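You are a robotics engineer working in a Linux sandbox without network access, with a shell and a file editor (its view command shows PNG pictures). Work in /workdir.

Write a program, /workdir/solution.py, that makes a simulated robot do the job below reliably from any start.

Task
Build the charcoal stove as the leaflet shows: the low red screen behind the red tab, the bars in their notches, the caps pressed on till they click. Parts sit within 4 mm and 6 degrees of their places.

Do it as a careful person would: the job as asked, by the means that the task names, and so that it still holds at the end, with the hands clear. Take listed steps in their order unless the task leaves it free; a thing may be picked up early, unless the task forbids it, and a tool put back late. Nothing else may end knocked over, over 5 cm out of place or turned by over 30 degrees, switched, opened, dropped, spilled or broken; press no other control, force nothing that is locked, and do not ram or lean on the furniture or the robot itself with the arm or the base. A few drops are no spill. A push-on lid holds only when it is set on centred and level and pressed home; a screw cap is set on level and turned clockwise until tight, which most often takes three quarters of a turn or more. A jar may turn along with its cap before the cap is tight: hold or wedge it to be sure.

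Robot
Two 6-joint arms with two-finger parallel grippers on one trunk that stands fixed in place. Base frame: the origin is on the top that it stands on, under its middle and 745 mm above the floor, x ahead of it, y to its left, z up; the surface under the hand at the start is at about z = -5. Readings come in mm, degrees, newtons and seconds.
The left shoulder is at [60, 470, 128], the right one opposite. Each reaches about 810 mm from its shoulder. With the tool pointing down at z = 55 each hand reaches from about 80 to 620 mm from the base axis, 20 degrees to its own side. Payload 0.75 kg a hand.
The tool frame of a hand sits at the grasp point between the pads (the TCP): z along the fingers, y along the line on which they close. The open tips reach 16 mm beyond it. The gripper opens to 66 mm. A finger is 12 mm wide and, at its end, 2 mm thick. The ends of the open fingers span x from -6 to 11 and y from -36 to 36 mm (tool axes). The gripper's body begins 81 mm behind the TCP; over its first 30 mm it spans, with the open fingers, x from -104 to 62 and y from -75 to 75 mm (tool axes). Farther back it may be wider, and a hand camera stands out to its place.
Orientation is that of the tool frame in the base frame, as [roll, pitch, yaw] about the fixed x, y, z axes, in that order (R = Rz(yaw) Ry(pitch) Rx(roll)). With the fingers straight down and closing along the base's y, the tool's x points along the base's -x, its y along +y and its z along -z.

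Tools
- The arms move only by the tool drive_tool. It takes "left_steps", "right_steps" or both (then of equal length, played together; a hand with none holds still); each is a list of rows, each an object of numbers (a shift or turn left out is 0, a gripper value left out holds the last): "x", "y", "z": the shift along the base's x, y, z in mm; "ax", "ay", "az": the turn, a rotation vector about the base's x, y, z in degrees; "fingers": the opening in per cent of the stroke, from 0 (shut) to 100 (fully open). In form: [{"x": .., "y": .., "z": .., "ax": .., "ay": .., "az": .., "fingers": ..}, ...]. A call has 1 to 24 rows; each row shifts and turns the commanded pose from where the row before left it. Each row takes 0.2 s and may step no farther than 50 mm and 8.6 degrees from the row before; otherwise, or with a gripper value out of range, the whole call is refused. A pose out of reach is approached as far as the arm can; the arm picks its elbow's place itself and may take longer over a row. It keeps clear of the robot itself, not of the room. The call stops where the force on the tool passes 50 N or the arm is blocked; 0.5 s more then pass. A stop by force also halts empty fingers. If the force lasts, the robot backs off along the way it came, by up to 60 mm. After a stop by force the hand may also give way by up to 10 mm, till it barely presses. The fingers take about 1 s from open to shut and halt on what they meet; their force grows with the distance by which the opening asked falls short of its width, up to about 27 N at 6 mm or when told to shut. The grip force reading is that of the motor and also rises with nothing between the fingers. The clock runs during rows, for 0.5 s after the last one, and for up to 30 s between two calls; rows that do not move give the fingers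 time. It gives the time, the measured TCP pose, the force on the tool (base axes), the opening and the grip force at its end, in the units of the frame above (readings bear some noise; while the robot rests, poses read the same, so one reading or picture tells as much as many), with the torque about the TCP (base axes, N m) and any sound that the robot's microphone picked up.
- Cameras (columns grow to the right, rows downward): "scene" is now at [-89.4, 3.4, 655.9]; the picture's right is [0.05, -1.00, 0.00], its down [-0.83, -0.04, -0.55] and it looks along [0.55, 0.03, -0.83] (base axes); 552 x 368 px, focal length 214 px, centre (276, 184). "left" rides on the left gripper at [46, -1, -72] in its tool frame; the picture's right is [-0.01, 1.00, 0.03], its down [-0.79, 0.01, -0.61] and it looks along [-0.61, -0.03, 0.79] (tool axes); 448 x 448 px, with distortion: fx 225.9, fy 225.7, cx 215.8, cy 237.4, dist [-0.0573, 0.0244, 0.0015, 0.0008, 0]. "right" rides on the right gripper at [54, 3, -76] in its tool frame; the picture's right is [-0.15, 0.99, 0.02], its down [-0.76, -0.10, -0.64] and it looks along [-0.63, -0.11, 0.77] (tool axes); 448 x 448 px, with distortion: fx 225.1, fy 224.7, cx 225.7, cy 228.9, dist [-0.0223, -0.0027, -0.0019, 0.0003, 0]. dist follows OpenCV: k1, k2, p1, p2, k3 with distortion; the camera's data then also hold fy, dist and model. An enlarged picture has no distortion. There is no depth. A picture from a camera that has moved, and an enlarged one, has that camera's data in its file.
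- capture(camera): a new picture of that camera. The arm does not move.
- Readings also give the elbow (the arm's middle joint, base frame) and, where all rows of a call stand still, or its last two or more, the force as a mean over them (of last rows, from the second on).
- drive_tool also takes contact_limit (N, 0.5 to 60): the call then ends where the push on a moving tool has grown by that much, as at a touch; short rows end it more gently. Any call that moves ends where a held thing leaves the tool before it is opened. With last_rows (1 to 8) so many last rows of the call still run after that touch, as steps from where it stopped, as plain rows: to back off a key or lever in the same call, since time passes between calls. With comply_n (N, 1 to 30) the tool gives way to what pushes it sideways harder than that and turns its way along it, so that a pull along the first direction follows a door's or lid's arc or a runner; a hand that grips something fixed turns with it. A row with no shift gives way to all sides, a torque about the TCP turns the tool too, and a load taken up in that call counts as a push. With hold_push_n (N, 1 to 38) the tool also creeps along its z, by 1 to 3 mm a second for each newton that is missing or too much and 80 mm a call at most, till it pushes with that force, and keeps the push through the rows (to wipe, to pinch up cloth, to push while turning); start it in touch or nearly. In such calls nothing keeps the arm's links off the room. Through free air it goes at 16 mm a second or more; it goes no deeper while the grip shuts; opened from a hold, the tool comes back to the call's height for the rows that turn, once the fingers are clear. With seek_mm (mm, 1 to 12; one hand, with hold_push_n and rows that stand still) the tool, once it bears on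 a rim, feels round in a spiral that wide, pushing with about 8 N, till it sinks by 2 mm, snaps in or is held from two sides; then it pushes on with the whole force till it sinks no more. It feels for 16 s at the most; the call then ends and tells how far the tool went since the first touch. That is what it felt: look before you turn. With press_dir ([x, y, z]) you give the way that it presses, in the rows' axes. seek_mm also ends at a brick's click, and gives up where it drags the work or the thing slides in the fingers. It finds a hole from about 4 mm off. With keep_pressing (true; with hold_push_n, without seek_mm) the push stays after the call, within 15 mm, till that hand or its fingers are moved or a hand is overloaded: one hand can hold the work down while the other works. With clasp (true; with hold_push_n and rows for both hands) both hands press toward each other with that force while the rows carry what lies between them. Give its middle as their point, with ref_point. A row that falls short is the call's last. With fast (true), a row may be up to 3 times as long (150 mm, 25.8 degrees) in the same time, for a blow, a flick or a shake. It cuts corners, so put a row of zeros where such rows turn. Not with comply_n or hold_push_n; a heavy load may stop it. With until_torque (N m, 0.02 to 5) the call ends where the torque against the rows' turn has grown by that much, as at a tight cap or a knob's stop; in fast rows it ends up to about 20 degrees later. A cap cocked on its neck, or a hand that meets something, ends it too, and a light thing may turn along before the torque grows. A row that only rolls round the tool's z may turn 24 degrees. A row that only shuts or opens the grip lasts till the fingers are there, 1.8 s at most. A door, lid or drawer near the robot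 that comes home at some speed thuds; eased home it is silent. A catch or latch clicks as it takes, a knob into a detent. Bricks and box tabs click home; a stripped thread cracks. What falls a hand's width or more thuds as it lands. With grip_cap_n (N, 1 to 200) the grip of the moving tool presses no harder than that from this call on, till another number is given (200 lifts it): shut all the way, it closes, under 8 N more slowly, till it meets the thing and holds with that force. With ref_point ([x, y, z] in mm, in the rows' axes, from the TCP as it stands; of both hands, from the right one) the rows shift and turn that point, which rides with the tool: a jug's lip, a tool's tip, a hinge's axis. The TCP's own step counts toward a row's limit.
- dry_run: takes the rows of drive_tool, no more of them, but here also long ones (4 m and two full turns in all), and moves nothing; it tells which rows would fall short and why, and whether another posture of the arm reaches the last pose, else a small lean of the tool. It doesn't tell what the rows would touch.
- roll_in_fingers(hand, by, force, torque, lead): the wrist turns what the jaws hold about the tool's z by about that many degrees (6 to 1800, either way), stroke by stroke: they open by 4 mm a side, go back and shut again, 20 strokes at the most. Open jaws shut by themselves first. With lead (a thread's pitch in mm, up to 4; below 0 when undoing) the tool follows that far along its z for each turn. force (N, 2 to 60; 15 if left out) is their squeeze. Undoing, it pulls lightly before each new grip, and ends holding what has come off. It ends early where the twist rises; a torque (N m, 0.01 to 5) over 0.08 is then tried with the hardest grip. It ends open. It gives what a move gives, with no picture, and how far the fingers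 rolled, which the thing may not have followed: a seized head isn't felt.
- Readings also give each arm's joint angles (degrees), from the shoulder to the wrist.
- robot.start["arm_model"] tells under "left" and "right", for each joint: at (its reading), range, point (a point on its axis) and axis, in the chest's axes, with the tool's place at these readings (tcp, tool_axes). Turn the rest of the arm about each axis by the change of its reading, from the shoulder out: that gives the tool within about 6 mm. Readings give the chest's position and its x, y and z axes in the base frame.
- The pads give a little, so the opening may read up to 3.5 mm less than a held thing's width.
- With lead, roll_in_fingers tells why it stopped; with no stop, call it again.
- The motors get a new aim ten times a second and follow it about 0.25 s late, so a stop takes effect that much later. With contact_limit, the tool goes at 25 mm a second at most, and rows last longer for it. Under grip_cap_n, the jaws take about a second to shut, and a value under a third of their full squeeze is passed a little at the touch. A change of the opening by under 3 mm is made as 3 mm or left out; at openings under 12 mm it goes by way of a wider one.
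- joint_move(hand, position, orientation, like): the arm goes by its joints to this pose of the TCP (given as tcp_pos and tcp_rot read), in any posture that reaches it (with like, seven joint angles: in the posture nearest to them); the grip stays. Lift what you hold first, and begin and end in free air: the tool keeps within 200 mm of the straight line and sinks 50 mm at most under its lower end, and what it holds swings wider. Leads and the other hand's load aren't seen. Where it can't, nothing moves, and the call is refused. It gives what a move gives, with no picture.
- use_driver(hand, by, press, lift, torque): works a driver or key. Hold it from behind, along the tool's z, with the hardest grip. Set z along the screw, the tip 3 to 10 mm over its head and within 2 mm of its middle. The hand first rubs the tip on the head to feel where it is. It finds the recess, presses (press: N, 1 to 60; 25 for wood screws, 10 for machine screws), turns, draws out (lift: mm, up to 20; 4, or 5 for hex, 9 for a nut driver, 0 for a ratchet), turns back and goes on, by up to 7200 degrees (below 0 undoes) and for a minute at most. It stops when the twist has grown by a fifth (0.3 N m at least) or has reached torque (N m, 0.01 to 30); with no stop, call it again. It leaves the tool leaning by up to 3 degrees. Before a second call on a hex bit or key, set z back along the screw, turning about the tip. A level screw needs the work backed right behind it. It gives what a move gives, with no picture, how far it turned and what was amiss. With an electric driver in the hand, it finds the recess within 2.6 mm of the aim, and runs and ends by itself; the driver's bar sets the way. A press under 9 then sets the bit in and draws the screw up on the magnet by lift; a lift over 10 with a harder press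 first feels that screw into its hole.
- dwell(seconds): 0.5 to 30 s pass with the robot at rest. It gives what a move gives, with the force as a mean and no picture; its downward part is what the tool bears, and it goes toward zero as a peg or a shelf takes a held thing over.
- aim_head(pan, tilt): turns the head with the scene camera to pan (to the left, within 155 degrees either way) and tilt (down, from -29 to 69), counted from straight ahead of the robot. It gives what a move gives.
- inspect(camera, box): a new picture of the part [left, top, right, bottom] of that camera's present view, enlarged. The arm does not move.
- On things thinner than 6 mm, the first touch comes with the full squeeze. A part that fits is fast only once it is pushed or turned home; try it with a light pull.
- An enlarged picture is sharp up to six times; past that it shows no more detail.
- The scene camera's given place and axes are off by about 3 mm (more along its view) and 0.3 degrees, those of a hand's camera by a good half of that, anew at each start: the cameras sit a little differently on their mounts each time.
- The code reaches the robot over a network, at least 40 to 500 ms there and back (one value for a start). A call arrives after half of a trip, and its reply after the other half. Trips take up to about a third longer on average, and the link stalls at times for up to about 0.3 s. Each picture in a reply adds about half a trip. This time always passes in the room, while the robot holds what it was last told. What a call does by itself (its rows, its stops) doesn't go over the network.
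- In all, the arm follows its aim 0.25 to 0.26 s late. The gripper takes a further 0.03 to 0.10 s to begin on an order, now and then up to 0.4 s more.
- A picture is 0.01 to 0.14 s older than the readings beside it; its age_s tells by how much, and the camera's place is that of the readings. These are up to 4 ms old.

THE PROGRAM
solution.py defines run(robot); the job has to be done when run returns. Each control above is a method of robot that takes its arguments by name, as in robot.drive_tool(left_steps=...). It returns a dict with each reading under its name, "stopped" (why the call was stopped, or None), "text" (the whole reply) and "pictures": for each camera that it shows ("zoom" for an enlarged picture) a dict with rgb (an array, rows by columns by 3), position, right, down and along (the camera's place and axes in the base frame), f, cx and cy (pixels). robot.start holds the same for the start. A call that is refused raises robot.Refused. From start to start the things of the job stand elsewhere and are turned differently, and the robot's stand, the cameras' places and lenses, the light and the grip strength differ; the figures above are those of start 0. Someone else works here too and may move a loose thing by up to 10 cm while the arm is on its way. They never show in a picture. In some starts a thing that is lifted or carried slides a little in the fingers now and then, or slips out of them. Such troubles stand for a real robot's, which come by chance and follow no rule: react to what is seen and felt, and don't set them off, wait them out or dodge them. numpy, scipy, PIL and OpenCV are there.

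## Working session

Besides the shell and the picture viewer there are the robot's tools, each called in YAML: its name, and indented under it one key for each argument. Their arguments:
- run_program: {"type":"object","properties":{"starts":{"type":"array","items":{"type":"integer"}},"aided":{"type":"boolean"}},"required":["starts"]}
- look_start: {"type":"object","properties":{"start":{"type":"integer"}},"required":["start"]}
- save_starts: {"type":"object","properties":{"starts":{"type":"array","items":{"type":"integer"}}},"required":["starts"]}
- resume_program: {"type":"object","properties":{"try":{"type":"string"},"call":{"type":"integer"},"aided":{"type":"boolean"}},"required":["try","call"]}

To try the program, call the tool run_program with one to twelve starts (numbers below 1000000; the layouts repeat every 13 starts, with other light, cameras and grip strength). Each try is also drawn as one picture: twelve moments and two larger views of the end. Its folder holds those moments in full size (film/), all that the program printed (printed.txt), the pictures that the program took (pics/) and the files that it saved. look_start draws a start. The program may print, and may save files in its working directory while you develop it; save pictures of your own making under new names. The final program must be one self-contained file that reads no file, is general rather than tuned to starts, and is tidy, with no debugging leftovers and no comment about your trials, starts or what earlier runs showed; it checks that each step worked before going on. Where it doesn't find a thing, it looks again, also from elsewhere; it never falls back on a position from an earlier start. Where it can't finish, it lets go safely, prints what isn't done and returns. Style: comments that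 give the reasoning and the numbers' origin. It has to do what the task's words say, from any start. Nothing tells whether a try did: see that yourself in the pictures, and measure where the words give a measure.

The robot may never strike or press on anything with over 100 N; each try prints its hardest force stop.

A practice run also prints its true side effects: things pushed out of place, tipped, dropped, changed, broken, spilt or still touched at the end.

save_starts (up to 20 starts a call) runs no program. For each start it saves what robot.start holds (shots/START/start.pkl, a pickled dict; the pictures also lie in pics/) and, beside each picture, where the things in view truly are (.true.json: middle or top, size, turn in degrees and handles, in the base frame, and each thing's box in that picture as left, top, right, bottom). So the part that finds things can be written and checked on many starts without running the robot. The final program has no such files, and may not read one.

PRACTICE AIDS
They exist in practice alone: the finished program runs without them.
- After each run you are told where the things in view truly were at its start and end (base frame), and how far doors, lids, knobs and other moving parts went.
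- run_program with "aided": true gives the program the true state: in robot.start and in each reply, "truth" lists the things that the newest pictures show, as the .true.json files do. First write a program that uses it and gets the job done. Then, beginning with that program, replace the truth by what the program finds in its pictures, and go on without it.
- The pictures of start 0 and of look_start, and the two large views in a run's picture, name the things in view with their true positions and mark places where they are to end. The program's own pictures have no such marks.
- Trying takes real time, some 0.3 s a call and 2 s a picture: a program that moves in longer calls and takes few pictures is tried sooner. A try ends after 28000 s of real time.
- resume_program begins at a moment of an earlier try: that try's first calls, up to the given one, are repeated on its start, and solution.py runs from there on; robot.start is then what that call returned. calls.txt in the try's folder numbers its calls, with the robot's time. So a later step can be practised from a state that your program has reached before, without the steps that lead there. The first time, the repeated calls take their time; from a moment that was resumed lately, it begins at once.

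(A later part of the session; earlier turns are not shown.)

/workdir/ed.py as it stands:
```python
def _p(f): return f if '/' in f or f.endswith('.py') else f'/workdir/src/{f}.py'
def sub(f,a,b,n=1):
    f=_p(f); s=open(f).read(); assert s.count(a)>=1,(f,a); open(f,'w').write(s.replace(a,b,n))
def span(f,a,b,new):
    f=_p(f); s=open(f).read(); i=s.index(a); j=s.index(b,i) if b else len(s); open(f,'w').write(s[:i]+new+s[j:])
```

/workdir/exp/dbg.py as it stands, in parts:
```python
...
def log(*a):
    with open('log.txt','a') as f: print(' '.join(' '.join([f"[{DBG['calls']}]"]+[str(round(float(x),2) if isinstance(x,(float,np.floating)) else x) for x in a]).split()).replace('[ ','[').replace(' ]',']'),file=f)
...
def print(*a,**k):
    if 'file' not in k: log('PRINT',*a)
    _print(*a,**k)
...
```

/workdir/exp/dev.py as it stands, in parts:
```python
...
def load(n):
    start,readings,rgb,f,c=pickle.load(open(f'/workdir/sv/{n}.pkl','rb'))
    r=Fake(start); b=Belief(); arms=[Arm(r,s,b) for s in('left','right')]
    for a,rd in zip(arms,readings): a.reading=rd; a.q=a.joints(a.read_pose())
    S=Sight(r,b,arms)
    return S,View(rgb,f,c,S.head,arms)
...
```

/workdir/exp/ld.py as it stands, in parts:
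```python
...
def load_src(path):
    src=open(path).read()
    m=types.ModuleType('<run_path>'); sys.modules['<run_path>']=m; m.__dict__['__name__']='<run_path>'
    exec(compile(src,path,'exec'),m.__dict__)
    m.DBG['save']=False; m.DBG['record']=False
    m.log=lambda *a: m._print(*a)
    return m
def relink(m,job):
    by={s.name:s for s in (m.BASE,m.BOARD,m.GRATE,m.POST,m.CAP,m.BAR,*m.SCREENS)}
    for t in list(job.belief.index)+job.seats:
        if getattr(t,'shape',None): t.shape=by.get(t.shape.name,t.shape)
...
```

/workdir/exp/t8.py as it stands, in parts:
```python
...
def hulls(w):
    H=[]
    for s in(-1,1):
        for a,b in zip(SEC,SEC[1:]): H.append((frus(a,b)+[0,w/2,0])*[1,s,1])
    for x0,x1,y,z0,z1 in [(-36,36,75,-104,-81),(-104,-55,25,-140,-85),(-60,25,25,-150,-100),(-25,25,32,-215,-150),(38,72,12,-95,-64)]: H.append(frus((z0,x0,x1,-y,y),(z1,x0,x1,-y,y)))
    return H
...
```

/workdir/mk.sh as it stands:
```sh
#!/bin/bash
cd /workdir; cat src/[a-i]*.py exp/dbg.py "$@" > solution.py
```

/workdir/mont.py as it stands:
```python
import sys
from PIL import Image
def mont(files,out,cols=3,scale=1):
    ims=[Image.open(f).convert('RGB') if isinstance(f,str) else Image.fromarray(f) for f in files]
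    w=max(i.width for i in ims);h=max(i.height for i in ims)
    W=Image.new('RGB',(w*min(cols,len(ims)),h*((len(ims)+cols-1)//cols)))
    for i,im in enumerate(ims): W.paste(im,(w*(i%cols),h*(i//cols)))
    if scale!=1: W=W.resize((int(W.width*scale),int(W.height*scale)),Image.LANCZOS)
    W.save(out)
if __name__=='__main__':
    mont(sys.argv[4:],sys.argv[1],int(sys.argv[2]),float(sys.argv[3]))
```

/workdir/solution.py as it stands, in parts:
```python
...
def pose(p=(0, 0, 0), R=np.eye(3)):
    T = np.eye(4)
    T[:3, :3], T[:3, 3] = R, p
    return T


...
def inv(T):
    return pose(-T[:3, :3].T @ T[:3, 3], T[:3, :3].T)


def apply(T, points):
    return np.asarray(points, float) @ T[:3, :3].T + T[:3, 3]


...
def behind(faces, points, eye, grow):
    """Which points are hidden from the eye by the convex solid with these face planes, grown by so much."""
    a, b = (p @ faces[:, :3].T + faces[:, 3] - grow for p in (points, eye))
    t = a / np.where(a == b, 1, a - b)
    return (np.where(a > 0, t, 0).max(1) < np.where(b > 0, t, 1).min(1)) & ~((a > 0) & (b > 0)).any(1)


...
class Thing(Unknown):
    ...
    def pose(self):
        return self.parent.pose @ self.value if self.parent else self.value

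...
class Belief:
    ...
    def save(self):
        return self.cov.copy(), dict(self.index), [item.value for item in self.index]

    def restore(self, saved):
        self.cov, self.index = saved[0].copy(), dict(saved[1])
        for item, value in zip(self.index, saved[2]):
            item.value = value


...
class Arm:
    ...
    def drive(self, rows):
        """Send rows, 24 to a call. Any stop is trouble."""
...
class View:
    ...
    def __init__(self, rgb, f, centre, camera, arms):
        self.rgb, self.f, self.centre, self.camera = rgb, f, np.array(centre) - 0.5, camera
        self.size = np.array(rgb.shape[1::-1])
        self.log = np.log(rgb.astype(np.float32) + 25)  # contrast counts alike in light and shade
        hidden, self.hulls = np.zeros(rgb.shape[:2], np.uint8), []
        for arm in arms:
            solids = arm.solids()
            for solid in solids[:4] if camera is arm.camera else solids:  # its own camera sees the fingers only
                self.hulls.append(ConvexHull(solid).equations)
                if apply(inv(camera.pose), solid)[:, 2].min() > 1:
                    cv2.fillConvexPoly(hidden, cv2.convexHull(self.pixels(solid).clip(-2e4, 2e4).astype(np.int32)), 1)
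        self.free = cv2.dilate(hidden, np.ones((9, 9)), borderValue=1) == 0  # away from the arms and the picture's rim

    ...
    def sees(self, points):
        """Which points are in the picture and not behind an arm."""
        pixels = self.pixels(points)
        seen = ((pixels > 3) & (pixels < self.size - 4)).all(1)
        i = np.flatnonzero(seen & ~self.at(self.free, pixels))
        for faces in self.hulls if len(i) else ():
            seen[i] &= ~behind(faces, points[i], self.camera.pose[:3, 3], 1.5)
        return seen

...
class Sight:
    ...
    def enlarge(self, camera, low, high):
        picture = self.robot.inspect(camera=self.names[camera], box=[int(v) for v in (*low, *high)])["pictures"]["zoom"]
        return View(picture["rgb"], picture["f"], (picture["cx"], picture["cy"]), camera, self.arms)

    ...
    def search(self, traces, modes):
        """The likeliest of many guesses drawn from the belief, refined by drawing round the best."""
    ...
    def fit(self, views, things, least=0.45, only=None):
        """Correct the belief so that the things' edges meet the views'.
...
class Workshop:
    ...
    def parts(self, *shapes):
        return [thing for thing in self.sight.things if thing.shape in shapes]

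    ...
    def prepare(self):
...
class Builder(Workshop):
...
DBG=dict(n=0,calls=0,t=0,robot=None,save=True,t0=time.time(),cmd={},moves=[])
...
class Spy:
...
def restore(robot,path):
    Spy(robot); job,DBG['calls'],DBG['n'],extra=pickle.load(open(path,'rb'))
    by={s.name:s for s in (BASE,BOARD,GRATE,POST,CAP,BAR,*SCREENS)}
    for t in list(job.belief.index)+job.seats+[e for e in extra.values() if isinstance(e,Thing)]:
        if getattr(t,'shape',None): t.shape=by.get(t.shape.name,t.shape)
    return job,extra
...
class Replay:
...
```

```bash
cd /workdir && awk -F'[][]' '$2<=236' runs/030_start88/log.txt | grep -v "mv \|stock [pcbntl]\|time\|  *candidate" | cut -c1-175 | head -110
```

```text
[17] fit#1 base scene q=0.96 zz=0.7
[19] fit#2 base+bar+bar+bar+grate+grate left q=0.61 zz=7.5
[19] calib left [46. 28. 61. -0. 100. 116.] [-0.8 0.2 -0.3 -0.1 -2.1 -2.1] 0.96 -6.85 [378.7 177.5 11.3]
[21] fit#3 base+bar+bar+bar+grate+grate left q=0.57 zz=37.8 FAIL
[21] calib left [6. 18. 89. 43. 94. 45.] [-0.8 0.2 -0.3 -0.1 -2.1 -2.1] 0.96 -6.85 [378.7 177.5 11.3]
[24] fit#4 base+bar+bar+bar+grate+grate left q=0.93 zz=41.8
[24] calib left [77. 6. 104. -40. 82. 14.] [-0. 0.6 0.9 -1.1 -3.9 -1.4] 0.95 -7.27 [379.4 177.1 10.9]
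[27] fit#5 base+bar+bar+bar+grate+grate left q=0.77 zz=20.9
[27] calib left [-61. -11. 121. 18. 89. -78.] [-0.1 0.5 1.2 -1.3 -3.8 -1.5] 0.95 -4.19 [378.7 177. 13.9]
[30] fit#6 base+bar+bar+bar+grate+grate left q=0.83 zz=107.5 FAIL
[30] calib left [42. 30. 52. 6. 106. 122.] [-0.1 0.5 1.2 -1.3 -3.8 -1.5] 0.95 -4.19 [378.7 177. 13.9]
[32] fit#7 base+bar+bar+bar+grate+grate left q=0.57 zz=10.1 FAIL
[32] calib left [29. 27. 68. 17. 100. 18.] [-0.1 0.5 1.2 -1.3 -3.8 -1.5] 0.95 -4.19 [378.7 177. 13.9]
[34] fit#8 base+bar+bar+bar+grate+grate left q=0.69 zz=42.6
[34] calib left [19. 3. 93. 30. 83. 82.] [0.2 -0. 1.4 -1.4 -3.5 -1.2] 0.94 -1.93 [377.5 176.9 16.1]
[37] fit#9 base+bar+bar+bar+grate+grate left q=0.85 zz=144.3 FAIL
[37] calib left [-33. 19. 77. 5. 111. -130.] [0.2 -0. 1.4 -1.4 -3.5 -1.2] 0.94 -1.93 [377.5 176.9 16.1]
[39] fit#10 base+bar+bar+bar+grate+grate left q=0.83 zz=19.9
[39] calib left [-51. -18. 114. 12. 91. -111.] [0.3 -0.1 1.4 -1.5 -3.6 -1.1] 0.94 -2.41 [377.4 176.8 15.7]
[42] fit#11 base+bar+bar+bar+grate+grate left q=0.90 zz=87.1 FAIL
[42] calib left [-25. 19. 94. 7. 106. 40.] [0.3 -0.1 1.4 -1.5 -3.6 -1.1] 0.94 -2.41 [377.4 176.8 15.7]
[44] fit#12 base+bar+bar+bar+grate+grate left q=0.88 zz=110.3 FAIL
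[44] calib left [-47. 2. 115. 17. 91. -8.] [0.3 -0.1 1.4 -1.5 -3.6 -1.1] 0.94 -2.41 [377.4 176.8 15.7]
[47] fit#13 base+bar+bar+bar+grate+grate left q=0.88 zz=67.6 FAIL
[47] calib left [-3. 19. 79. -14. 111. -109.] [0.3 -0.1 1.4 -1.5 -3.6 -1.1] 0.94 -2.41 [377.4 176.8 15.7]
[50] fit#14 base+bar+bar+bar+grate+grate left q=0.89 zz=176.8 FAIL
[50] calib left [-50. -17. 124. 14. 86. -51.] [0.3 -0.1 1.4 -1.5 -3.6 -1.1] 0.94 -2.41 [377.4 176.8 15.7]
[52] fit#15 base+bar+bar+bar+grate+grate left q=0.90 zz=30.0
[52] calib left [-21. -5. 99. -4. 102. -63.] [0.4 -0.1 1.5 -1.5 -3.6 -1.1] 0.94 -2.38 [377.1 177. 15.7]
[54] fit#16 base+bar+bar+bar+grate+grate left q=0.77 zz=76.9 FAIL
[54] calib left [34. 24. 65. 4. 100. -58.] [0.4 -0.1 1.5 -1.5 -3.6 -1.1] 0.94 -2.38 [377.1 177. 15.7]
[56] fit#17 base+bar+bar+bar+grate+grate left q=0.68 zz=65.7 FAIL
[56] calib left [22. 9. 96. 21. 75. -67.] [0.4 -0.1 1.5 -1.5 -3.6 -1.1] 0.94 -2.38 [377.1 177. 15.7]
[63] fit#18 base+bar+bar+bar+grate+grate right q=0.79 zz=28.4
[63] calib right [66. 39. 52. -8. 55. -140.] [0.3 0.7 -0. -3.1 -0.1 -0.7] 0.94 -2.25 [376.2 175.5 16.2]
[67] fit#19 base+bar+bar+bar+grate+grate right q=0.74 zz=23.7
[67] calib right [54. 29. 87. 62. 23. 148.] [0.9 0.3 -0.8 -4.3 1. 0.1] 0.94 -1.72 [376.1 175.1 16.9]
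[69] fit#20 base+bar+bar+bar+grate+grate right q=0.89 zz=16.3
[69] calib right [13. -0. 100. 40. 86. 58.] [0.9 -0.5 -0.1 -4.1 1. 0.3] 0.94 -0.72 [375.7 174.1 17.9]
[72] fit#21 base+bar+bar+bar+grate+grate right q=0.77 zz=35.9
[72] calib right [80. 9. 97. -54. 38. -90.] [0.4 -0. 0.1 -4. 1.1 -0.2] 0.94 -2.11 [376.7 173.4 16.5]
[75] fit#22 base+bar+bar+bar+grate+grate right q=0.94 zz=30.8
[75] calib right [14. 21. 90. 46. 98. 52.] [0.3 -0.2 0.1 -4. 1. -0.2] 0.94 -2.38 [377. 173.4 16.2]
[77] fit#23 base+bar+bar+bar+grate+grate right q=0.92 zz=36.6
[77] calib right [28. 18. 74. 17. 97. -62.] [0.5 -0.3 0. -4. 1. -0.] 0.95 -2.27 [377.1 173.7 16.3]
[79] fit#24 base+bar+bar+bar+grate+grate right q=0.87 zz=7.0
[79] calib right [70. 33. 50. -18. 66. -100.] [0.5 -0.2 -0. -4.1 1. -0.] 0.95 -2.37 [377.3 173.8 16.2]
[82] fit#25 base+bar+bar+bar+grate+grate right q=0.73 zz=43.2
[82] calib right [46. 20. 80. 41. 58. 21.] [0.6 -0.3 -0. -4.1 1.1 0.] 0.95 -2.24 [377.4 173.5 16.3]
[82] CHECKPOINT prep
[104] stock grate [261.1 380.2 -2.] 6238 0.73 0.89 est-true [9.1 -2.8 -2.] yaw -0.5 tilt 0.0/0
[104] stock grate [277.1 528.9 -2.] 4148 0.7 0.82 est-true [9.1 -4.1 -1.9] yaw 0.3 tilt 0.0/0
[104] plan right grate -> right grate left [261. 380. -2.] 0 [0 0 29] 0 0.0
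[107] fit#26 grate left q=0.91 zz=6.8
[107] seen [0.9 1.5 1.2 0.2 -0.3 0.8] est-true [7.8 -3.7 -0.7] yaw 0.3 tilt 0.4/0
[111] grip 11.1 11.39 32.8 [-0.6 0.5 0.6 -0.1 0.4 -0.1]
[113] INJECT grate 9 [369.2 198.9 85.2]
[116] PRINT Setback: injected drop
[139] stock grate [276.3 525.6 3.5] 4176 0.48 0.81 est-true [8.3 -7.4 3.5] yaw 0.3 tilt 0.2/0
[142] fit#27 grate scene+left+right q=0.57 zz=0.1 FAIL
[142] fit#28 grate scene+left+right q=0.65 zz=1.8 FAIL
[145] fit#29 grate scene+left+right q=0.60 zz=0.2 FAIL
[145] fit#30 grate scene+left+right q=0.55 zz=2.3 FAIL
[148] fit#31 grate scene+left+right q=0.57 zz=0.2 FAIL
[148] fit#32 grate scene+left+right q=0.55 zz=2.3 FAIL
[151] fit#33 grate scene+left+right q=0.69 zz=0.8
[151] fit#34 grate scene+left+right q=0.72 zz=3.8
[151] hunted grate [-79.9 -431.9 20.2] [0. -0.4 0.9] est-true [-411.7 -715.7 -6.6] yaw 0.8 tilt 25.6/5
[151] plan right grate -> right grate left [276. 526. 3.] 0 [0 0 29] 12 0.2
[153] fit#35 grate left q=0.92 zz=82.4 FAIL
[155] PRINT Setback: the grate is not where it was
[177] stock grate [-79.9 -431.9 20.2] 1479 0.65 0.0 est-true [-411.7 -715.7 -6.5] yaw 0.8 tilt 25.6/5
[180] fit#36 grate scene+left+right q=0.60 zz=0.2 FAIL
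[180] fit#37 grate scene+left+right q=0.64 zz=1.5 FAIL
[183] fit#38 grate scene+left+right q=0.80 zz=0.0
[183] fit#39 grate scene+left+right q=0.76 zz=2.8
[183] hunted grate [276.9 526.6 2.5] [0. 0. 1.] est-true [8.9 -6.4 2.5] yaw 0.3 tilt 0.0/0
[183] plan right grate -> right grate left [277. 527. 3.] 0 [0 0 29] -12 0.22
[185] fit#40 grate left q=0.68 zz=43.0
[185] seen [2. 0.7 -3.3 1. -0.1 0.] est-true [9. -4.4 -0.7] yaw 0.3 tilt 1.0/0
[189] grip 11.1 11.38 33.0 [-1.1 -0.1 1.3 -0.1 -0. -0.2]
[194] fit#41 base scene+left+right q=0.75 zz=38.5
[194] fit#42 grate scene+left+right q=0.55 zz=34.9
[194] fit#43 grate scene+left+right q=0.55 zz=32.5 FAIL
[194] fit#44 grate scene+left+right q=0.57 zz=70.7 FAIL
[194] inhand [-0. 1.6 0.3 -0.6 -1.7 0.2] 0.55 misfit [-0.2 0. 33.7 -0.4 0.1 27.6] est-true [8.3 -1.3 3.1] yaw -0.5 tilt 2.0/1
[199] fit#45 base scene+left+right q=0.81 zz=14.1
[199] fit#46 grate scene+left+right q=0.65 zz=52.7
[199] fit#47 grate scene+left+right q=0.65 zz=51.5 FAIL
[199] fit#48 grate scene+left+right q=0.66 zz=52.8 FAIL
[199] inhand [-1.9 1.2 -2.5 0.6 -0.1 -0.1] 0.65 misfit [-0.9 -1.1 -0.3 -1. -1. 0.4] est-true [6. -2.2 -0.7] yaw -0.5 tilt 0.5/1
[207] fit#49 grate scene+left+right q=0.71 zz=31.5
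[207] placed 0.71 [0.9 0.5 -0.5 0.7 0.9 0.4] None est-true [6.8 -2.5 -0.9] yaw -0.4 tilt 0.6/0
[207] PRINT Setback: no grate is within reach
[230] stock grate [-79.9 -431.9 19.6] 1534 0.14 0.0 est-true [-451.7 -575.7 0.9] yaw -13.2 tilt 25.6/0
[230] stock grate [379. 133.6 16.] 5331 0.89 0.0 est-true [6.9 -2.4 -0.9] yaw -0.4 tilt 0.2/0
[233] fit#50 grate scene+left+right q=0.90 zz=2.1
[233] fit#51 grate scene+left+right q=0.89 zz=4.2
[233] hunted grate [-101.8 -558.5 28.3] [-0. -0.4 0.9] est-true [-474. -701.4 10.] yaw -14.8 tilt 22.3/0
[233] plan left grate -> way station right [-102. -558. 28.] 130 [0 0 29] 22 0.65
[236] fit#52 grate right q=0.05 zz=6.4 FAIL
```

```bash
cd /workdir; cat > exp/calq.py <<'EOF'
import glob,re,sys,numpy as np
allq=[]
for f in sorted(sum([glob.glob(f'/workdir/runs/{a}_*/log.txt') for a in sys.argv[1:]],[])):
    t=open(f).read().split('CHECKPOINT')[0]
    r=re.findall(r'fit#\d+ base\+\S* (left|right) q=(\S+) zz=(\S+)( FAIL)?',t)
    allq+=[(float(q),float(z)) for _,q,z,_ in r if '88' not in f]
    bad=[(i,s[0],q,z,'F' if F else '') for i,(s,q,z,F) in enumerate(r) if float(q)<0.8 or float(z)>22]
    if bad: print(f.split('/')[-2],len(r),' '.join(f'{i}{s}:{q}/{float(z):.0f}{F}' for i,s,q,z,F in bad[:9]))
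a=np.array(allq); print(len(a),np.percentile(a[:,0],[1,2,5,10,25,50,90]),np.percentile(a[:,1],[50,75,90,95,99]))
EOF
python3 exp/calq.py 024 025 026 027 028 030; ls runs/030_start88/dbg | head -5
```

```text
024_start17 17 8r:0.52/9F 9r:0.74/32
024_start19 16 0l:0.76/21 8r:0.79/13 11r:0.76/10 15r:0.78/3
024_start20 16 1l:0.68/10 2l:0.72/43 4l:0.66/20 5l:0.67/13 10r:0.70/8 12r:0.64/10 13r:0.65/16
024_start22 16 14r:0.77/2
024_start24 16 3l:0.78/5
024_start25 16 3l:0.76/3 10r:0.74/5 12r:0.77/3 13r:0.77/3
025_start26 16 5l:0.79/2 7l:0.75/2
025_start28 16 3l:0.78/7
025_start31 16 5l:0.88/24
025_start36 16 0l:0.78/6
026_start45 16 0l:0.82/23 2l:0.86/27
026_start48 16 11r:0.79/3 15r:0.75/1
027_start51 16 0l:0.71/14 10r:0.77/8 14r:0.89/23
027_start53 16 14r:0.79/2
027_start59 16 0l:0.76/10
028_start62 16 8r:0.79/12
028_start64 16 1l:0.73/8 3l:0.73/4 6l:0.70/8 8r:0.75/3 9r:0.77/10 12r:0.89/25
028_start69 16 8r:0.84/25
030_start83 16 2l:0.86/35 6l:0.89/24
030_start84 17 0l:0.62/24 2l:0.89/36 3l:0.83/38 4l:0.67/106F 5l:0.86/22 8l:0.89/27 9r:0.91/32
030_start88 24 0l:0.61/8 1l:0.57/38F 2l:0.93/42 3l:0.77/21 4l:0.83/108F 5l:0.57/10F 6l:0.69/43 7l:0.85/144F 9l:0.90/87F
1058 [0.7157 0.76   0.81   0.83   0.86   0.89   0.95  ] [ 3.1    5.4    8.9   12.56  24.629]
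001.jpg
002.jpg
003.jpg
004.jpg
005.jpg
```

```bash
cd /workdir && cat exp/dbg.py exp/ld.py; python3 mont.py /tmp/a.png 2 1.0 runs/030_start88/dbg/002.jpg runs/030_start84/dbg/002.jpg
```

```text
import os, pickle, json, time, sys, types
from PIL import Image
np.set_printoptions(precision=1,suppress=True,linewidth=220)
DBG=dict(n=0,calls=0,t=0,robot=None,save=True,t0=time.time(),cmd={},moves=[])
def log(*a):
    with open('log.txt','a') as f: print(' '.join(' '.join([f"[{DBG['calls']}]"]+[str(round(float(x),2) if isinstance(x,(float,np.floating)) else x) for x in a]).split()).replace('[ ','[').replace(' ]',']'),file=f)
def overlay(sight,view,things,scale=1):
    im=cv2.resize(view.rgb,None,fx=scale,fy=scale,interpolation=cv2.INTER_CUBIC) if scale!=1 else view.rgb.copy()
    im=(255*(im/255.)**.7).astype(np.uint8)
    if scale==1: im[~view.free&(cv2.dilate(view.free.astype(np.uint8),np.ones((3,3)))>0)]=(0,120,255)
    for t in sight.traces([view],things,600):
        o,s=view.edges_across(t.pixels,t.normals,4)
        ok=((s*(abs(o)<np.clip(.4*t.zoom,1.1,2.5)[:,None])).max(1)>.2)&(view.edge_distance(t.pixels,t.normals)<3.5)
        for p,g,z in zip(((t.pixels+.5)*scale).astype(int),ok,t.zoom):
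            r=2 if z>3 else 1
            im[p[1]:p[1]+r,p[0]:p[0]+r]=(0,255,0) if g else (255,0,255)
    return im
def debug_fit(sight,views,things,quality,z,ok):
    if views[0].rgb.shape[0]>500 or not DBG['save']: return
    DBG['n']+=1; os.makedirs('dbg',exist_ok=True)
    ims=[overlay(sight,v,things) for v in views]
    im=np.hstack([np.pad(i,((0,448-i.shape[0]),(0,0),(0,0))) for i in ims])
    cv2.putText(im,f"{DBG['n']} c{DBG['calls']} {things[0].shape.name} {quality:.2f} {'ok' if ok else 'FAIL'}",(4,14),0,.5,(255,255,0),1)
    Image.fromarray(im).save(f"dbg/{DBG['n']:03d}.jpg",quality=92,subsampling=0)
    log(f"   fit#{DBG['n']}",'+'.join(t.shape.name for t in things),'+'.join(sight.names[v.camera] for v in views),f"q={quality:.2f} zz={z@z:.1f}",'' if ok else 'FAIL')
class Spy:
    def __init__(s,robot):
        for nm in ('<run_path>',):
            m=types.ModuleType(nm); m.__dict__.update(globals()); sys.modules[nm]=m
        if DBG.get('record',True): pickle.dump(('start',{},robot.start),open('record.pkl','wb'))
        DBG['robot']=robot; s.start=robot.start; DBG['truth']=robot.start.get('truth')
    @property
    def Refused(s): return DBG['robot'].Refused
    def __getattr__(s,name):
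        if name.startswith('__'): raise AttributeError(name)
        def f(**k):
            r=getattr(DBG['robot'],name)(**k); DBG['calls']+=1
            if DBG.get('record',True): pickle.dump((name,k,r),open('record.pkl','ab'))
            if r.get('truth'): DBG['truth']=r['truth']; DBG['truths']=(DBG.get('truths',[])+[r['truth']])[-30:]
            DBG['t']=r.get('time_s',DBG['t'])
            if r.get('stopped'): log('STOP',DBG['t'],r['stopped'])
            extra=r.get('text','').split('head pan, tilt')[-1].split('\n')[1:]
            if name=='drive_tool' and extra and not r.get('stopped'): log('TEXT',extra)
            if name=='drive_tool': DBG['moves'].append((DBG['calls'],k,{a:b for a,b in r.items() if a not in('pictures','truth')}))
            return r
        return f
def checkpoint(job,name,**extra):
    pickle.dump((job,DBG['calls'],DBG['n'],extra),open(f'state_{name}.pkl','wb')); log('CHECKPOINT',name)
    pickle.dump(DBG['moves'],open('moves.pkl','wb'))
def restore(robot,path):
    Spy(robot); job,DBG['calls'],DBG['n'],extra=pickle.load(open(path,'rb'))
    by={s.name:s for s in (BASE,BOARD,GRATE,POST,CAP,BAR,*SCREENS)}
    for t in list(job.belief.index)+job.seats+[e for e in extra.values() if isinstance(e,Thing)]:
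        if getattr(t,'shape',None): t.shape=by.get(t.shape.name,t.shape)
    return job,extra
def vs_truth(job,p):
    tr=DBG.get('truth')
    if not tr: return ''
    tr=tr['things'] if isinstance(tr,dict) else tr
    b=np.array([p.shape.bulk[:,0].min(0),p.shape.bulk[:,1].max(0)])
    c=apply(p.pose,b.mean(0)*job.k); l=[t for t in tr if t['name'].endswith(p.shape.name)]
    if not l: return ''
    t=min(l,key=lambda t:norm(c-t['centre']))
    return f"est-true {c-t['centre']} yaw {wrap(yaw_of(p.pose)-t['yaw'],90):.1f} tilt {angle(p.pose[:3,2],Z):.1f}/{t.get('tilt')}"
class Replay:
    Refused=RuntimeError
    def __init__(s,path,skip=0):
        s.f=open(path,'rb'); s.start=pickle.load(s.f)[2]; DBG['record']=False
        for _ in range(skip): pickle.load(s.f)
    def __getattr__(s,name):
        def f(**k):
            n,_,r=pickle.load(s.f); assert n==name,(n,name); return r
        return f
def debug_move(arm,T0,path,touching):
    G=arm.pose_at(path[-1]); T=arm.pose
    log(f"      mv {arm.side[0]}{touching if isinstance(touching,str) else 'T' if touching else ''} n={len(path)}",(G[:3,3]-T0[:3,3]).round(1),'err',(T[:3,3]-G[:3,3]).round(1),rotvec(T[:3,:3]@G[:3,:3].T).round(1),'F',np.round(arm.reading[arm.side+'_force']),'w',arm.opening)

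_print=print
def print(*a,**k):
    if 'file' not in k: log('PRINT',*a)
    _print(*a,**k)
def debug_stock(job,views,suspect):
    if not DBG['save']: return
    n=DBG['calls']; os.makedirs('dbg',exist_ok=True)
    for v in views: Image.fromarray(v.rgb).save(f'dbg/stock{n}_{job.sight.names[v.camera]}.jpg',quality=90)
    pickle.dump((job,suspect,[(v.rgb,v.f,v.centre+.5,v.camera) for v in views],DBG.get('truths')),open(f'stock{n}.pkl','wb'))
    pickle.dump(DBG['moves'],open('moves.pkl','wb'))
    log('time',DBG['t'],time.time()-DBG['t0'],time.process_time())
import ctypes; ctypes.CDLL('libc.so.6').mallopt(-3,2000000)
import sys,types,pickle
def load_src(path):
    src=open(path).read()
    m=types.ModuleType('<run_path>'); sys.modules['<run_path>']=m; m.__dict__['__name__']='<run_path>'
    exec(compile(src,path,'exec'),m.__dict__)
    m.DBG['save']=False; m.DBG['record']=False
    m.log=lambda *a: m._print(*a)
    return m
def relink(m,job):
    by={s.name:s for s in (m.BASE,m.BOARD,m.GRATE,m.POST,m.CAP,m.BAR,*m.SCREENS)}
    for t in list(job.belief.index)+job.seats:
        if getattr(t,'shape',None): t.shape=by.get(t.shape.name,t.shape)
def stock(m,path):
    job,suspect,vs,truths=pickle.load(open(path,'rb')); relink(m,job)
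    views=[m.View(*v,job.arms) for v in vs]
    return job,suspect,views,truths
```

View /tmp/a.png

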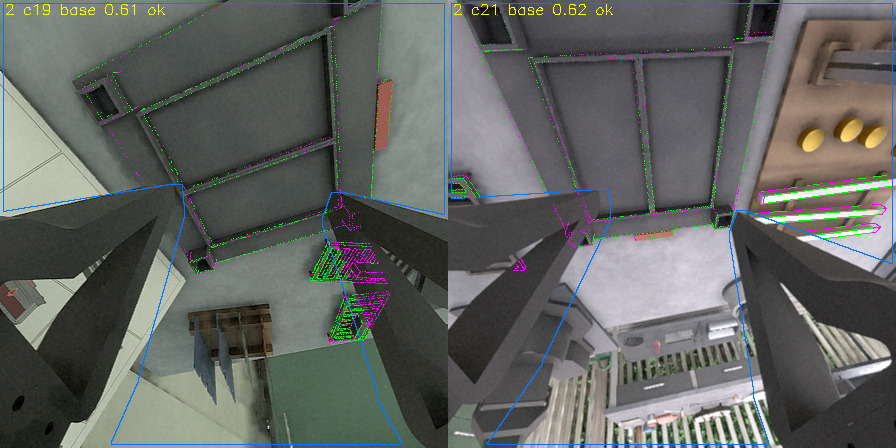

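```bash
cd /workdir && nproc && cat > /tmp/e1.py <<'EOF'
from ed import *
sub('e_vision','''                self.hulls.append(ConvexHull(solid).equations)
                if apply(inv(camera.pose), solid)[:, 2].min() > 1:
''','''                local = apply(inv(camera.pose), solid)
                self.hulls.append(ConvexHull(local).equations)
                if local[:, 2].min() > 1:
''')
sub('e_vision','''        for faces in self.hulls if len(i) else ():
            seen[i] &= ~behind(faces, points[i], self.camera.pose[:3, 3], 1.5)
''','''        local = apply(inv(self.camera.pose), points[i])
        for faces in self.hulls if len(i) else ():
            seen[i] &= ~behind(faces, local, 0 * X, 1.5)
''')
EOF
./mk.sh; cp solution.py /tmp/old.py; PYTHONPATH=. python3 /tmp/e1.py; ./mk.sh; mkdir -p cal; cat > exp/cal_cache.py <<'EOF'
from ld import *
import re
m=load_src('/workdir/solution.py'); m.log=lambda *a: None
run=sys.argv[1]; d='/workdir/runs/'+run
end=int(re.search(r'\[(\d+)\] CHECKPOINT prep',open(d+'/log.txt').read())[1])
rp=m.Replay(d+'/record.pkl'); spy=m.Spy(rp); sys.modules['<run_path>']=m; job=m.Builder(spy)
class Stop(Exception): pass
def stop(*a): raise Stop
m.Workshop.calibrate=stop
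try: job.prepare()
except Stop: pass
recs=[pickle.load(rp.f) for _ in range(end-m.DBG['calls'])]
pickle.dump((job,recs),open(f'/workdir/cal/{run}.pkl','wb')); print(run,len(recs))
EOF
cd exp; export OMP_NUM_THREADS=1; ls ../runs/*/record.pkl | cut -d/ -f3 | grep "^02[78]\|^030" | xargs -P 4 -n1 python3 cal_cache.py 2>&1 | tail -40 | tr '\n' ' '
```

```text
2
027_start53 44 027_start52 45 027_start50 49 027_start51 47 027_start54 49 027_start56 49 027_start55 47 027_start57 47 027_start59 50 027_start58 46 027_start61 49 027_start60 46 028_start62 45 028_start64 46 028_start63 53 028_start65 48 028_start68 46 028_start67 45 028_start66 47 028_start69 46 030_start83 46 030_start82 49 030_start84 46 030_start85 48 030_start86 48 030_start88 65 030_start87 49 030_start89 50 030_start90 49 030_start92 46 030_start91 45 030_start93 47 
```

```bash
cd /workdir/exp && cat > cal_first.py <<'EOF'
# distribution of the first fit's quality over random seeds
from ld import *
import time
m=load_src('/workdir/solution.py'); m.log=lambda *a: None; np=m.np
class Feed:
    def __getattr__(s,n): return lambda **k: s.__dict__['r']
feed=Feed(); m.DBG['robot']=feed
last={}
m.debug_fit=lambda s,v,t,q,z,ok: last.update(q=q,zz=z@z)
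def load(run):
    job,recs=pickle.load(open(f'/workdir/cal/{run}.pkl','rb')); relink(m,job); return job,recs
def views(job,recs):
    for name,k,r in recs:
        feed.__dict__['r']=r
        if name=='drive_tool': job.arms['right_steps' in k].drive([{}])
        else:
            arm=job.arms[k['camera']=='right']; yield arm,job.sight.enlarge(arm.camera,(0,0),(1,1))
if __name__=='__main__':
  for run in sys.argv[1:]:
    job,recs=load(run); marks=job.parts(m.BASE,m.GRATE,m.BAR)
    for arm,v in views(job,recs):
        s=job.belief.save()
        for things in (marks,[job.base]):
            out=[]; t=time.time()
            for i in range(8):
                job.sight.fit([v],things,0.3); out.append(f"{last['q']:.2f}/{last['zz']:.0f}"); job.belief.restore(s)
            print(run,len(things),' '.join(out),round(time.time()-t,1))
        break
EOF
OMP_NUM_THREADS=1 python3 cal_first.py 030_start88 030_start84 030_start83 028_start64 027_start51 027_start59 027_start50
```

```text
030_start88 6 0.89/6 0.74/8 0.74/8 0.74/8 0.74/8 0.89/6 0.75/8 0.89/6 2.0
030_start88 1 0.89/5 0.89/5 0.89/5 0.89/5 0.89/5 0.89/5 0.89/5 0.89/5 1.3
030_start84 6 0.84/32 0.88/18 0.88/17 0.88/17 0.88/17 0.88/17 0.88/17 0.88/17 1.9
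030_start84 1 0.69/14 0.68/14 0.88/15 0.91/15 0.88/19 0.88/19 0.88/19 0.68/14 1.0
030_start83 6 0.85/11 0.84/12 0.86/17 0.89/10 0.89/10 0.86/17 0.89/10 0.86/17 2.4
030_start83 1 0.93/8 0.93/8 0.93/8 0.93/8 0.93/8 0.93/8 0.93/8 0.93/8 1.0
028_start64 6 0.87/10 0.87/10 0.87/10 0.87/10 0.87/10 0.87/10 0.87/10 0.87/10 1.8
028_start64 1 0.88/8 0.88/8 0.88/8 0.88/8 0.88/8 0.88/8 0.87/8 0.88/8 1.0
027_start51 6 0.87/14 0.87/14 0.87/14 0.85/21 0.87/14 0.85/21 0.87/14 0.87/14 1.6
027_start51 1 0.87/13 0.86/13 0.87/13 0.87/13 0.87/13 0.87/13 0.86/13 0.87/13 1.0
027_start59 6 0.89/4 0.89/4 0.89/4 0.89/4 0.89/4 0.89/4 0.89/4 0.89/4 2.2
027_start59 1 0.89/3 0.90/3 0.90/3 0.90/3 0.89/3 0.89/3 0.89/3 0.89/3 1.0
027_start50 6 0.93/4 0.93/4 0.93/4 0.93/4 0.93/4 0.93/4 0.93/4 0.93/4 1.8
027_start50 1 0.94/3 0.94/3 0.94/3 0.94/3 0.94/3 0.94/3 0.94/3 0.94/3 1.1
```

```bash
cd /workdir/exp; cat > cal_seq.py <<'EOF'
from cal_first import *
def best(job,v,things,n,pen):
    b=job.belief; before=b.save(); top=(-1,None,None)
    for i in range(n):
        q=job.sight.fit([v],things,0.6)
        if q and q-pen*last['zz']>top[0]: top=(q-pen*last['zz'],b.save(),dict(last))
        b.restore(before)
    if top[1]: b.restore(top[1]); return top[2]
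    return dict(last,fail=1)
for run in sys.argv[2:]:
    line=run[-2:]
    for var in sys.argv[1].split(','):
        job,recs=load(run); marks=job.parts(m.BASE,m.GRATE,m.BAR); res=[]; seen={}
        job.sight.random=np.random.default_rng()
        for arm,v in views(job,recs):
            n=seen[arm]=seen.get(arm,-1)+1
            if var=='A': r=best(job,v,marks,1,0)
            if var=='B': r=best(job,v,marks,6 if n<4 else 2,0)
            if var=='C': r=best(job,v,marks if n else [job.base],6 if n<4 else 2,0)
            if var=='D': r=best(job,v,marks if n>1 else [job.base],6 if n<4 else 2,0.002)
            res.append(r)
        q=np.array([r['q'] for r in res]); z=np.array([r['zz'] for r in res])
        line+=f" | {var} q {q.mean():.3f}/{q.min():.2f} zz {z.sum():4.0f}/{z.max():3.0f} F{sum('fail' in r for r in res)} k {job.k:.4f}"
    print(line,flush=True)
EOF
export OMP_NUM_THREADS=1; time (ls ../cal | sed 's/.pkl//' | grep "88\|84\|83\|64\|51\|59\|50\|69" | xargs -P 2 -n1 python3 cal_seq.py A,B,C,D)
```

```text
51 | A q 0.885/0.80 zz  104/ 14 F0 k 0.9386 | B q 0.886/0.80 zz  105/ 14 F0 k 0.9386 | C q 0.884/0.79 zz  133/ 23 F0 k 0.9404 | D q 0.886/0.82 zz  113/ 14 F0 k 0.9390
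50 | A q 0.913/0.85 zz   47/  6 F0 k 1.0334 | B q 0.913/0.85 zz   47/  6 F0 k 1.0334 | C q 0.915/0.85 zz   48/  6 F0 k 1.0333 | D q 0.916/0.85 zz   46/  6 F0 k 1.0334
59 | A q 0.881/0.81 zz   47/  7 F0 k 1.0221 | B q 0.881/0.81 zz   47/  7 F0 k 1.0221 | C q 0.886/0.81 zz   48/  8 F0 k 1.0222 | D q 0.887/0.81 zz   47/  6 F0 k 1.0223
64 | A q 0.848/0.70 zz  104/ 13 F0 k 0.9402 | B q 0.849/0.70 zz  105/ 13 F0 k 0.9402 | C q 0.862/0.77 zz   67/ 13 F0 k 0.9383 | D q 0.864/0.77 zz   70/ 11 F0 k 0.9384
69 | A q 0.877/0.73 zz  113/ 25 F0 k 1.0639 | B q 0.885/0.84 zz   94/ 25 F0 k 1.0637 | C q 0.886/0.84 zz   90/ 24 F0 k 1.0638 | D q 0.884/0.83 zz   85/ 24 F0 k 1.0636
83 | A q 0.897/0.83 zz   49/ 10 F0 k 0.9962 | B q 0.897/0.84 zz   49/ 10 F0 k 0.9962 | C q 0.900/0.84 zz   50/ 10 F0 k 0.9961 | D q 0.901/0.83 zz   49/  8 F0 k 0.9959
84 | A q 0.883/0.75 zz  144/ 22 F0 k 1.0218 | B q 0.883/0.75 zz  143/ 23 F0 k 1.0218 | C q 0.883/0.74 zz  214/ 38 F0 k 1.0218 | D q 0.884/0.75 zz  212/ 36 F0 k 1.0215
88 | A q 0.806/0.55 zz 1226/154 F9 k 0.9460 | B q 0.905/0.80 zz   67/  9 F0 k 0.9582 | C q 0.906/0.80 zz   67/ 10 F0 k 0.9582 | D q 0.907/0.80 zz   67/ 10 F0 k 0.9583
real	2m21.738s
user	4m32.951s
sys	0m4.483s
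```

```bash
cd /workdir && wc -l src/*.py && cat mk.sh final.sh
```

```text
   142 src/a_geom.py
   181 src/b_shapes.py
    81 src/c_belief.py
   291 src/d_arm.py
   311 src/e_vision.py
   212 src/f_find.py
   241 src/g_motion.py
   273 src/h_shop.py
   342 src/i_build.py
  2074 total
#!/bin/bash
cd /workdir; cat src/[a-i]*.py exp/dbg.py "$@" > solution.py
#!/bin/bash
cd /workdir; cat src/[a-i]*.py | grep -v '#DBG$' > solution.py; python3 -m py_compile solution.py && wc -l solution.py
```

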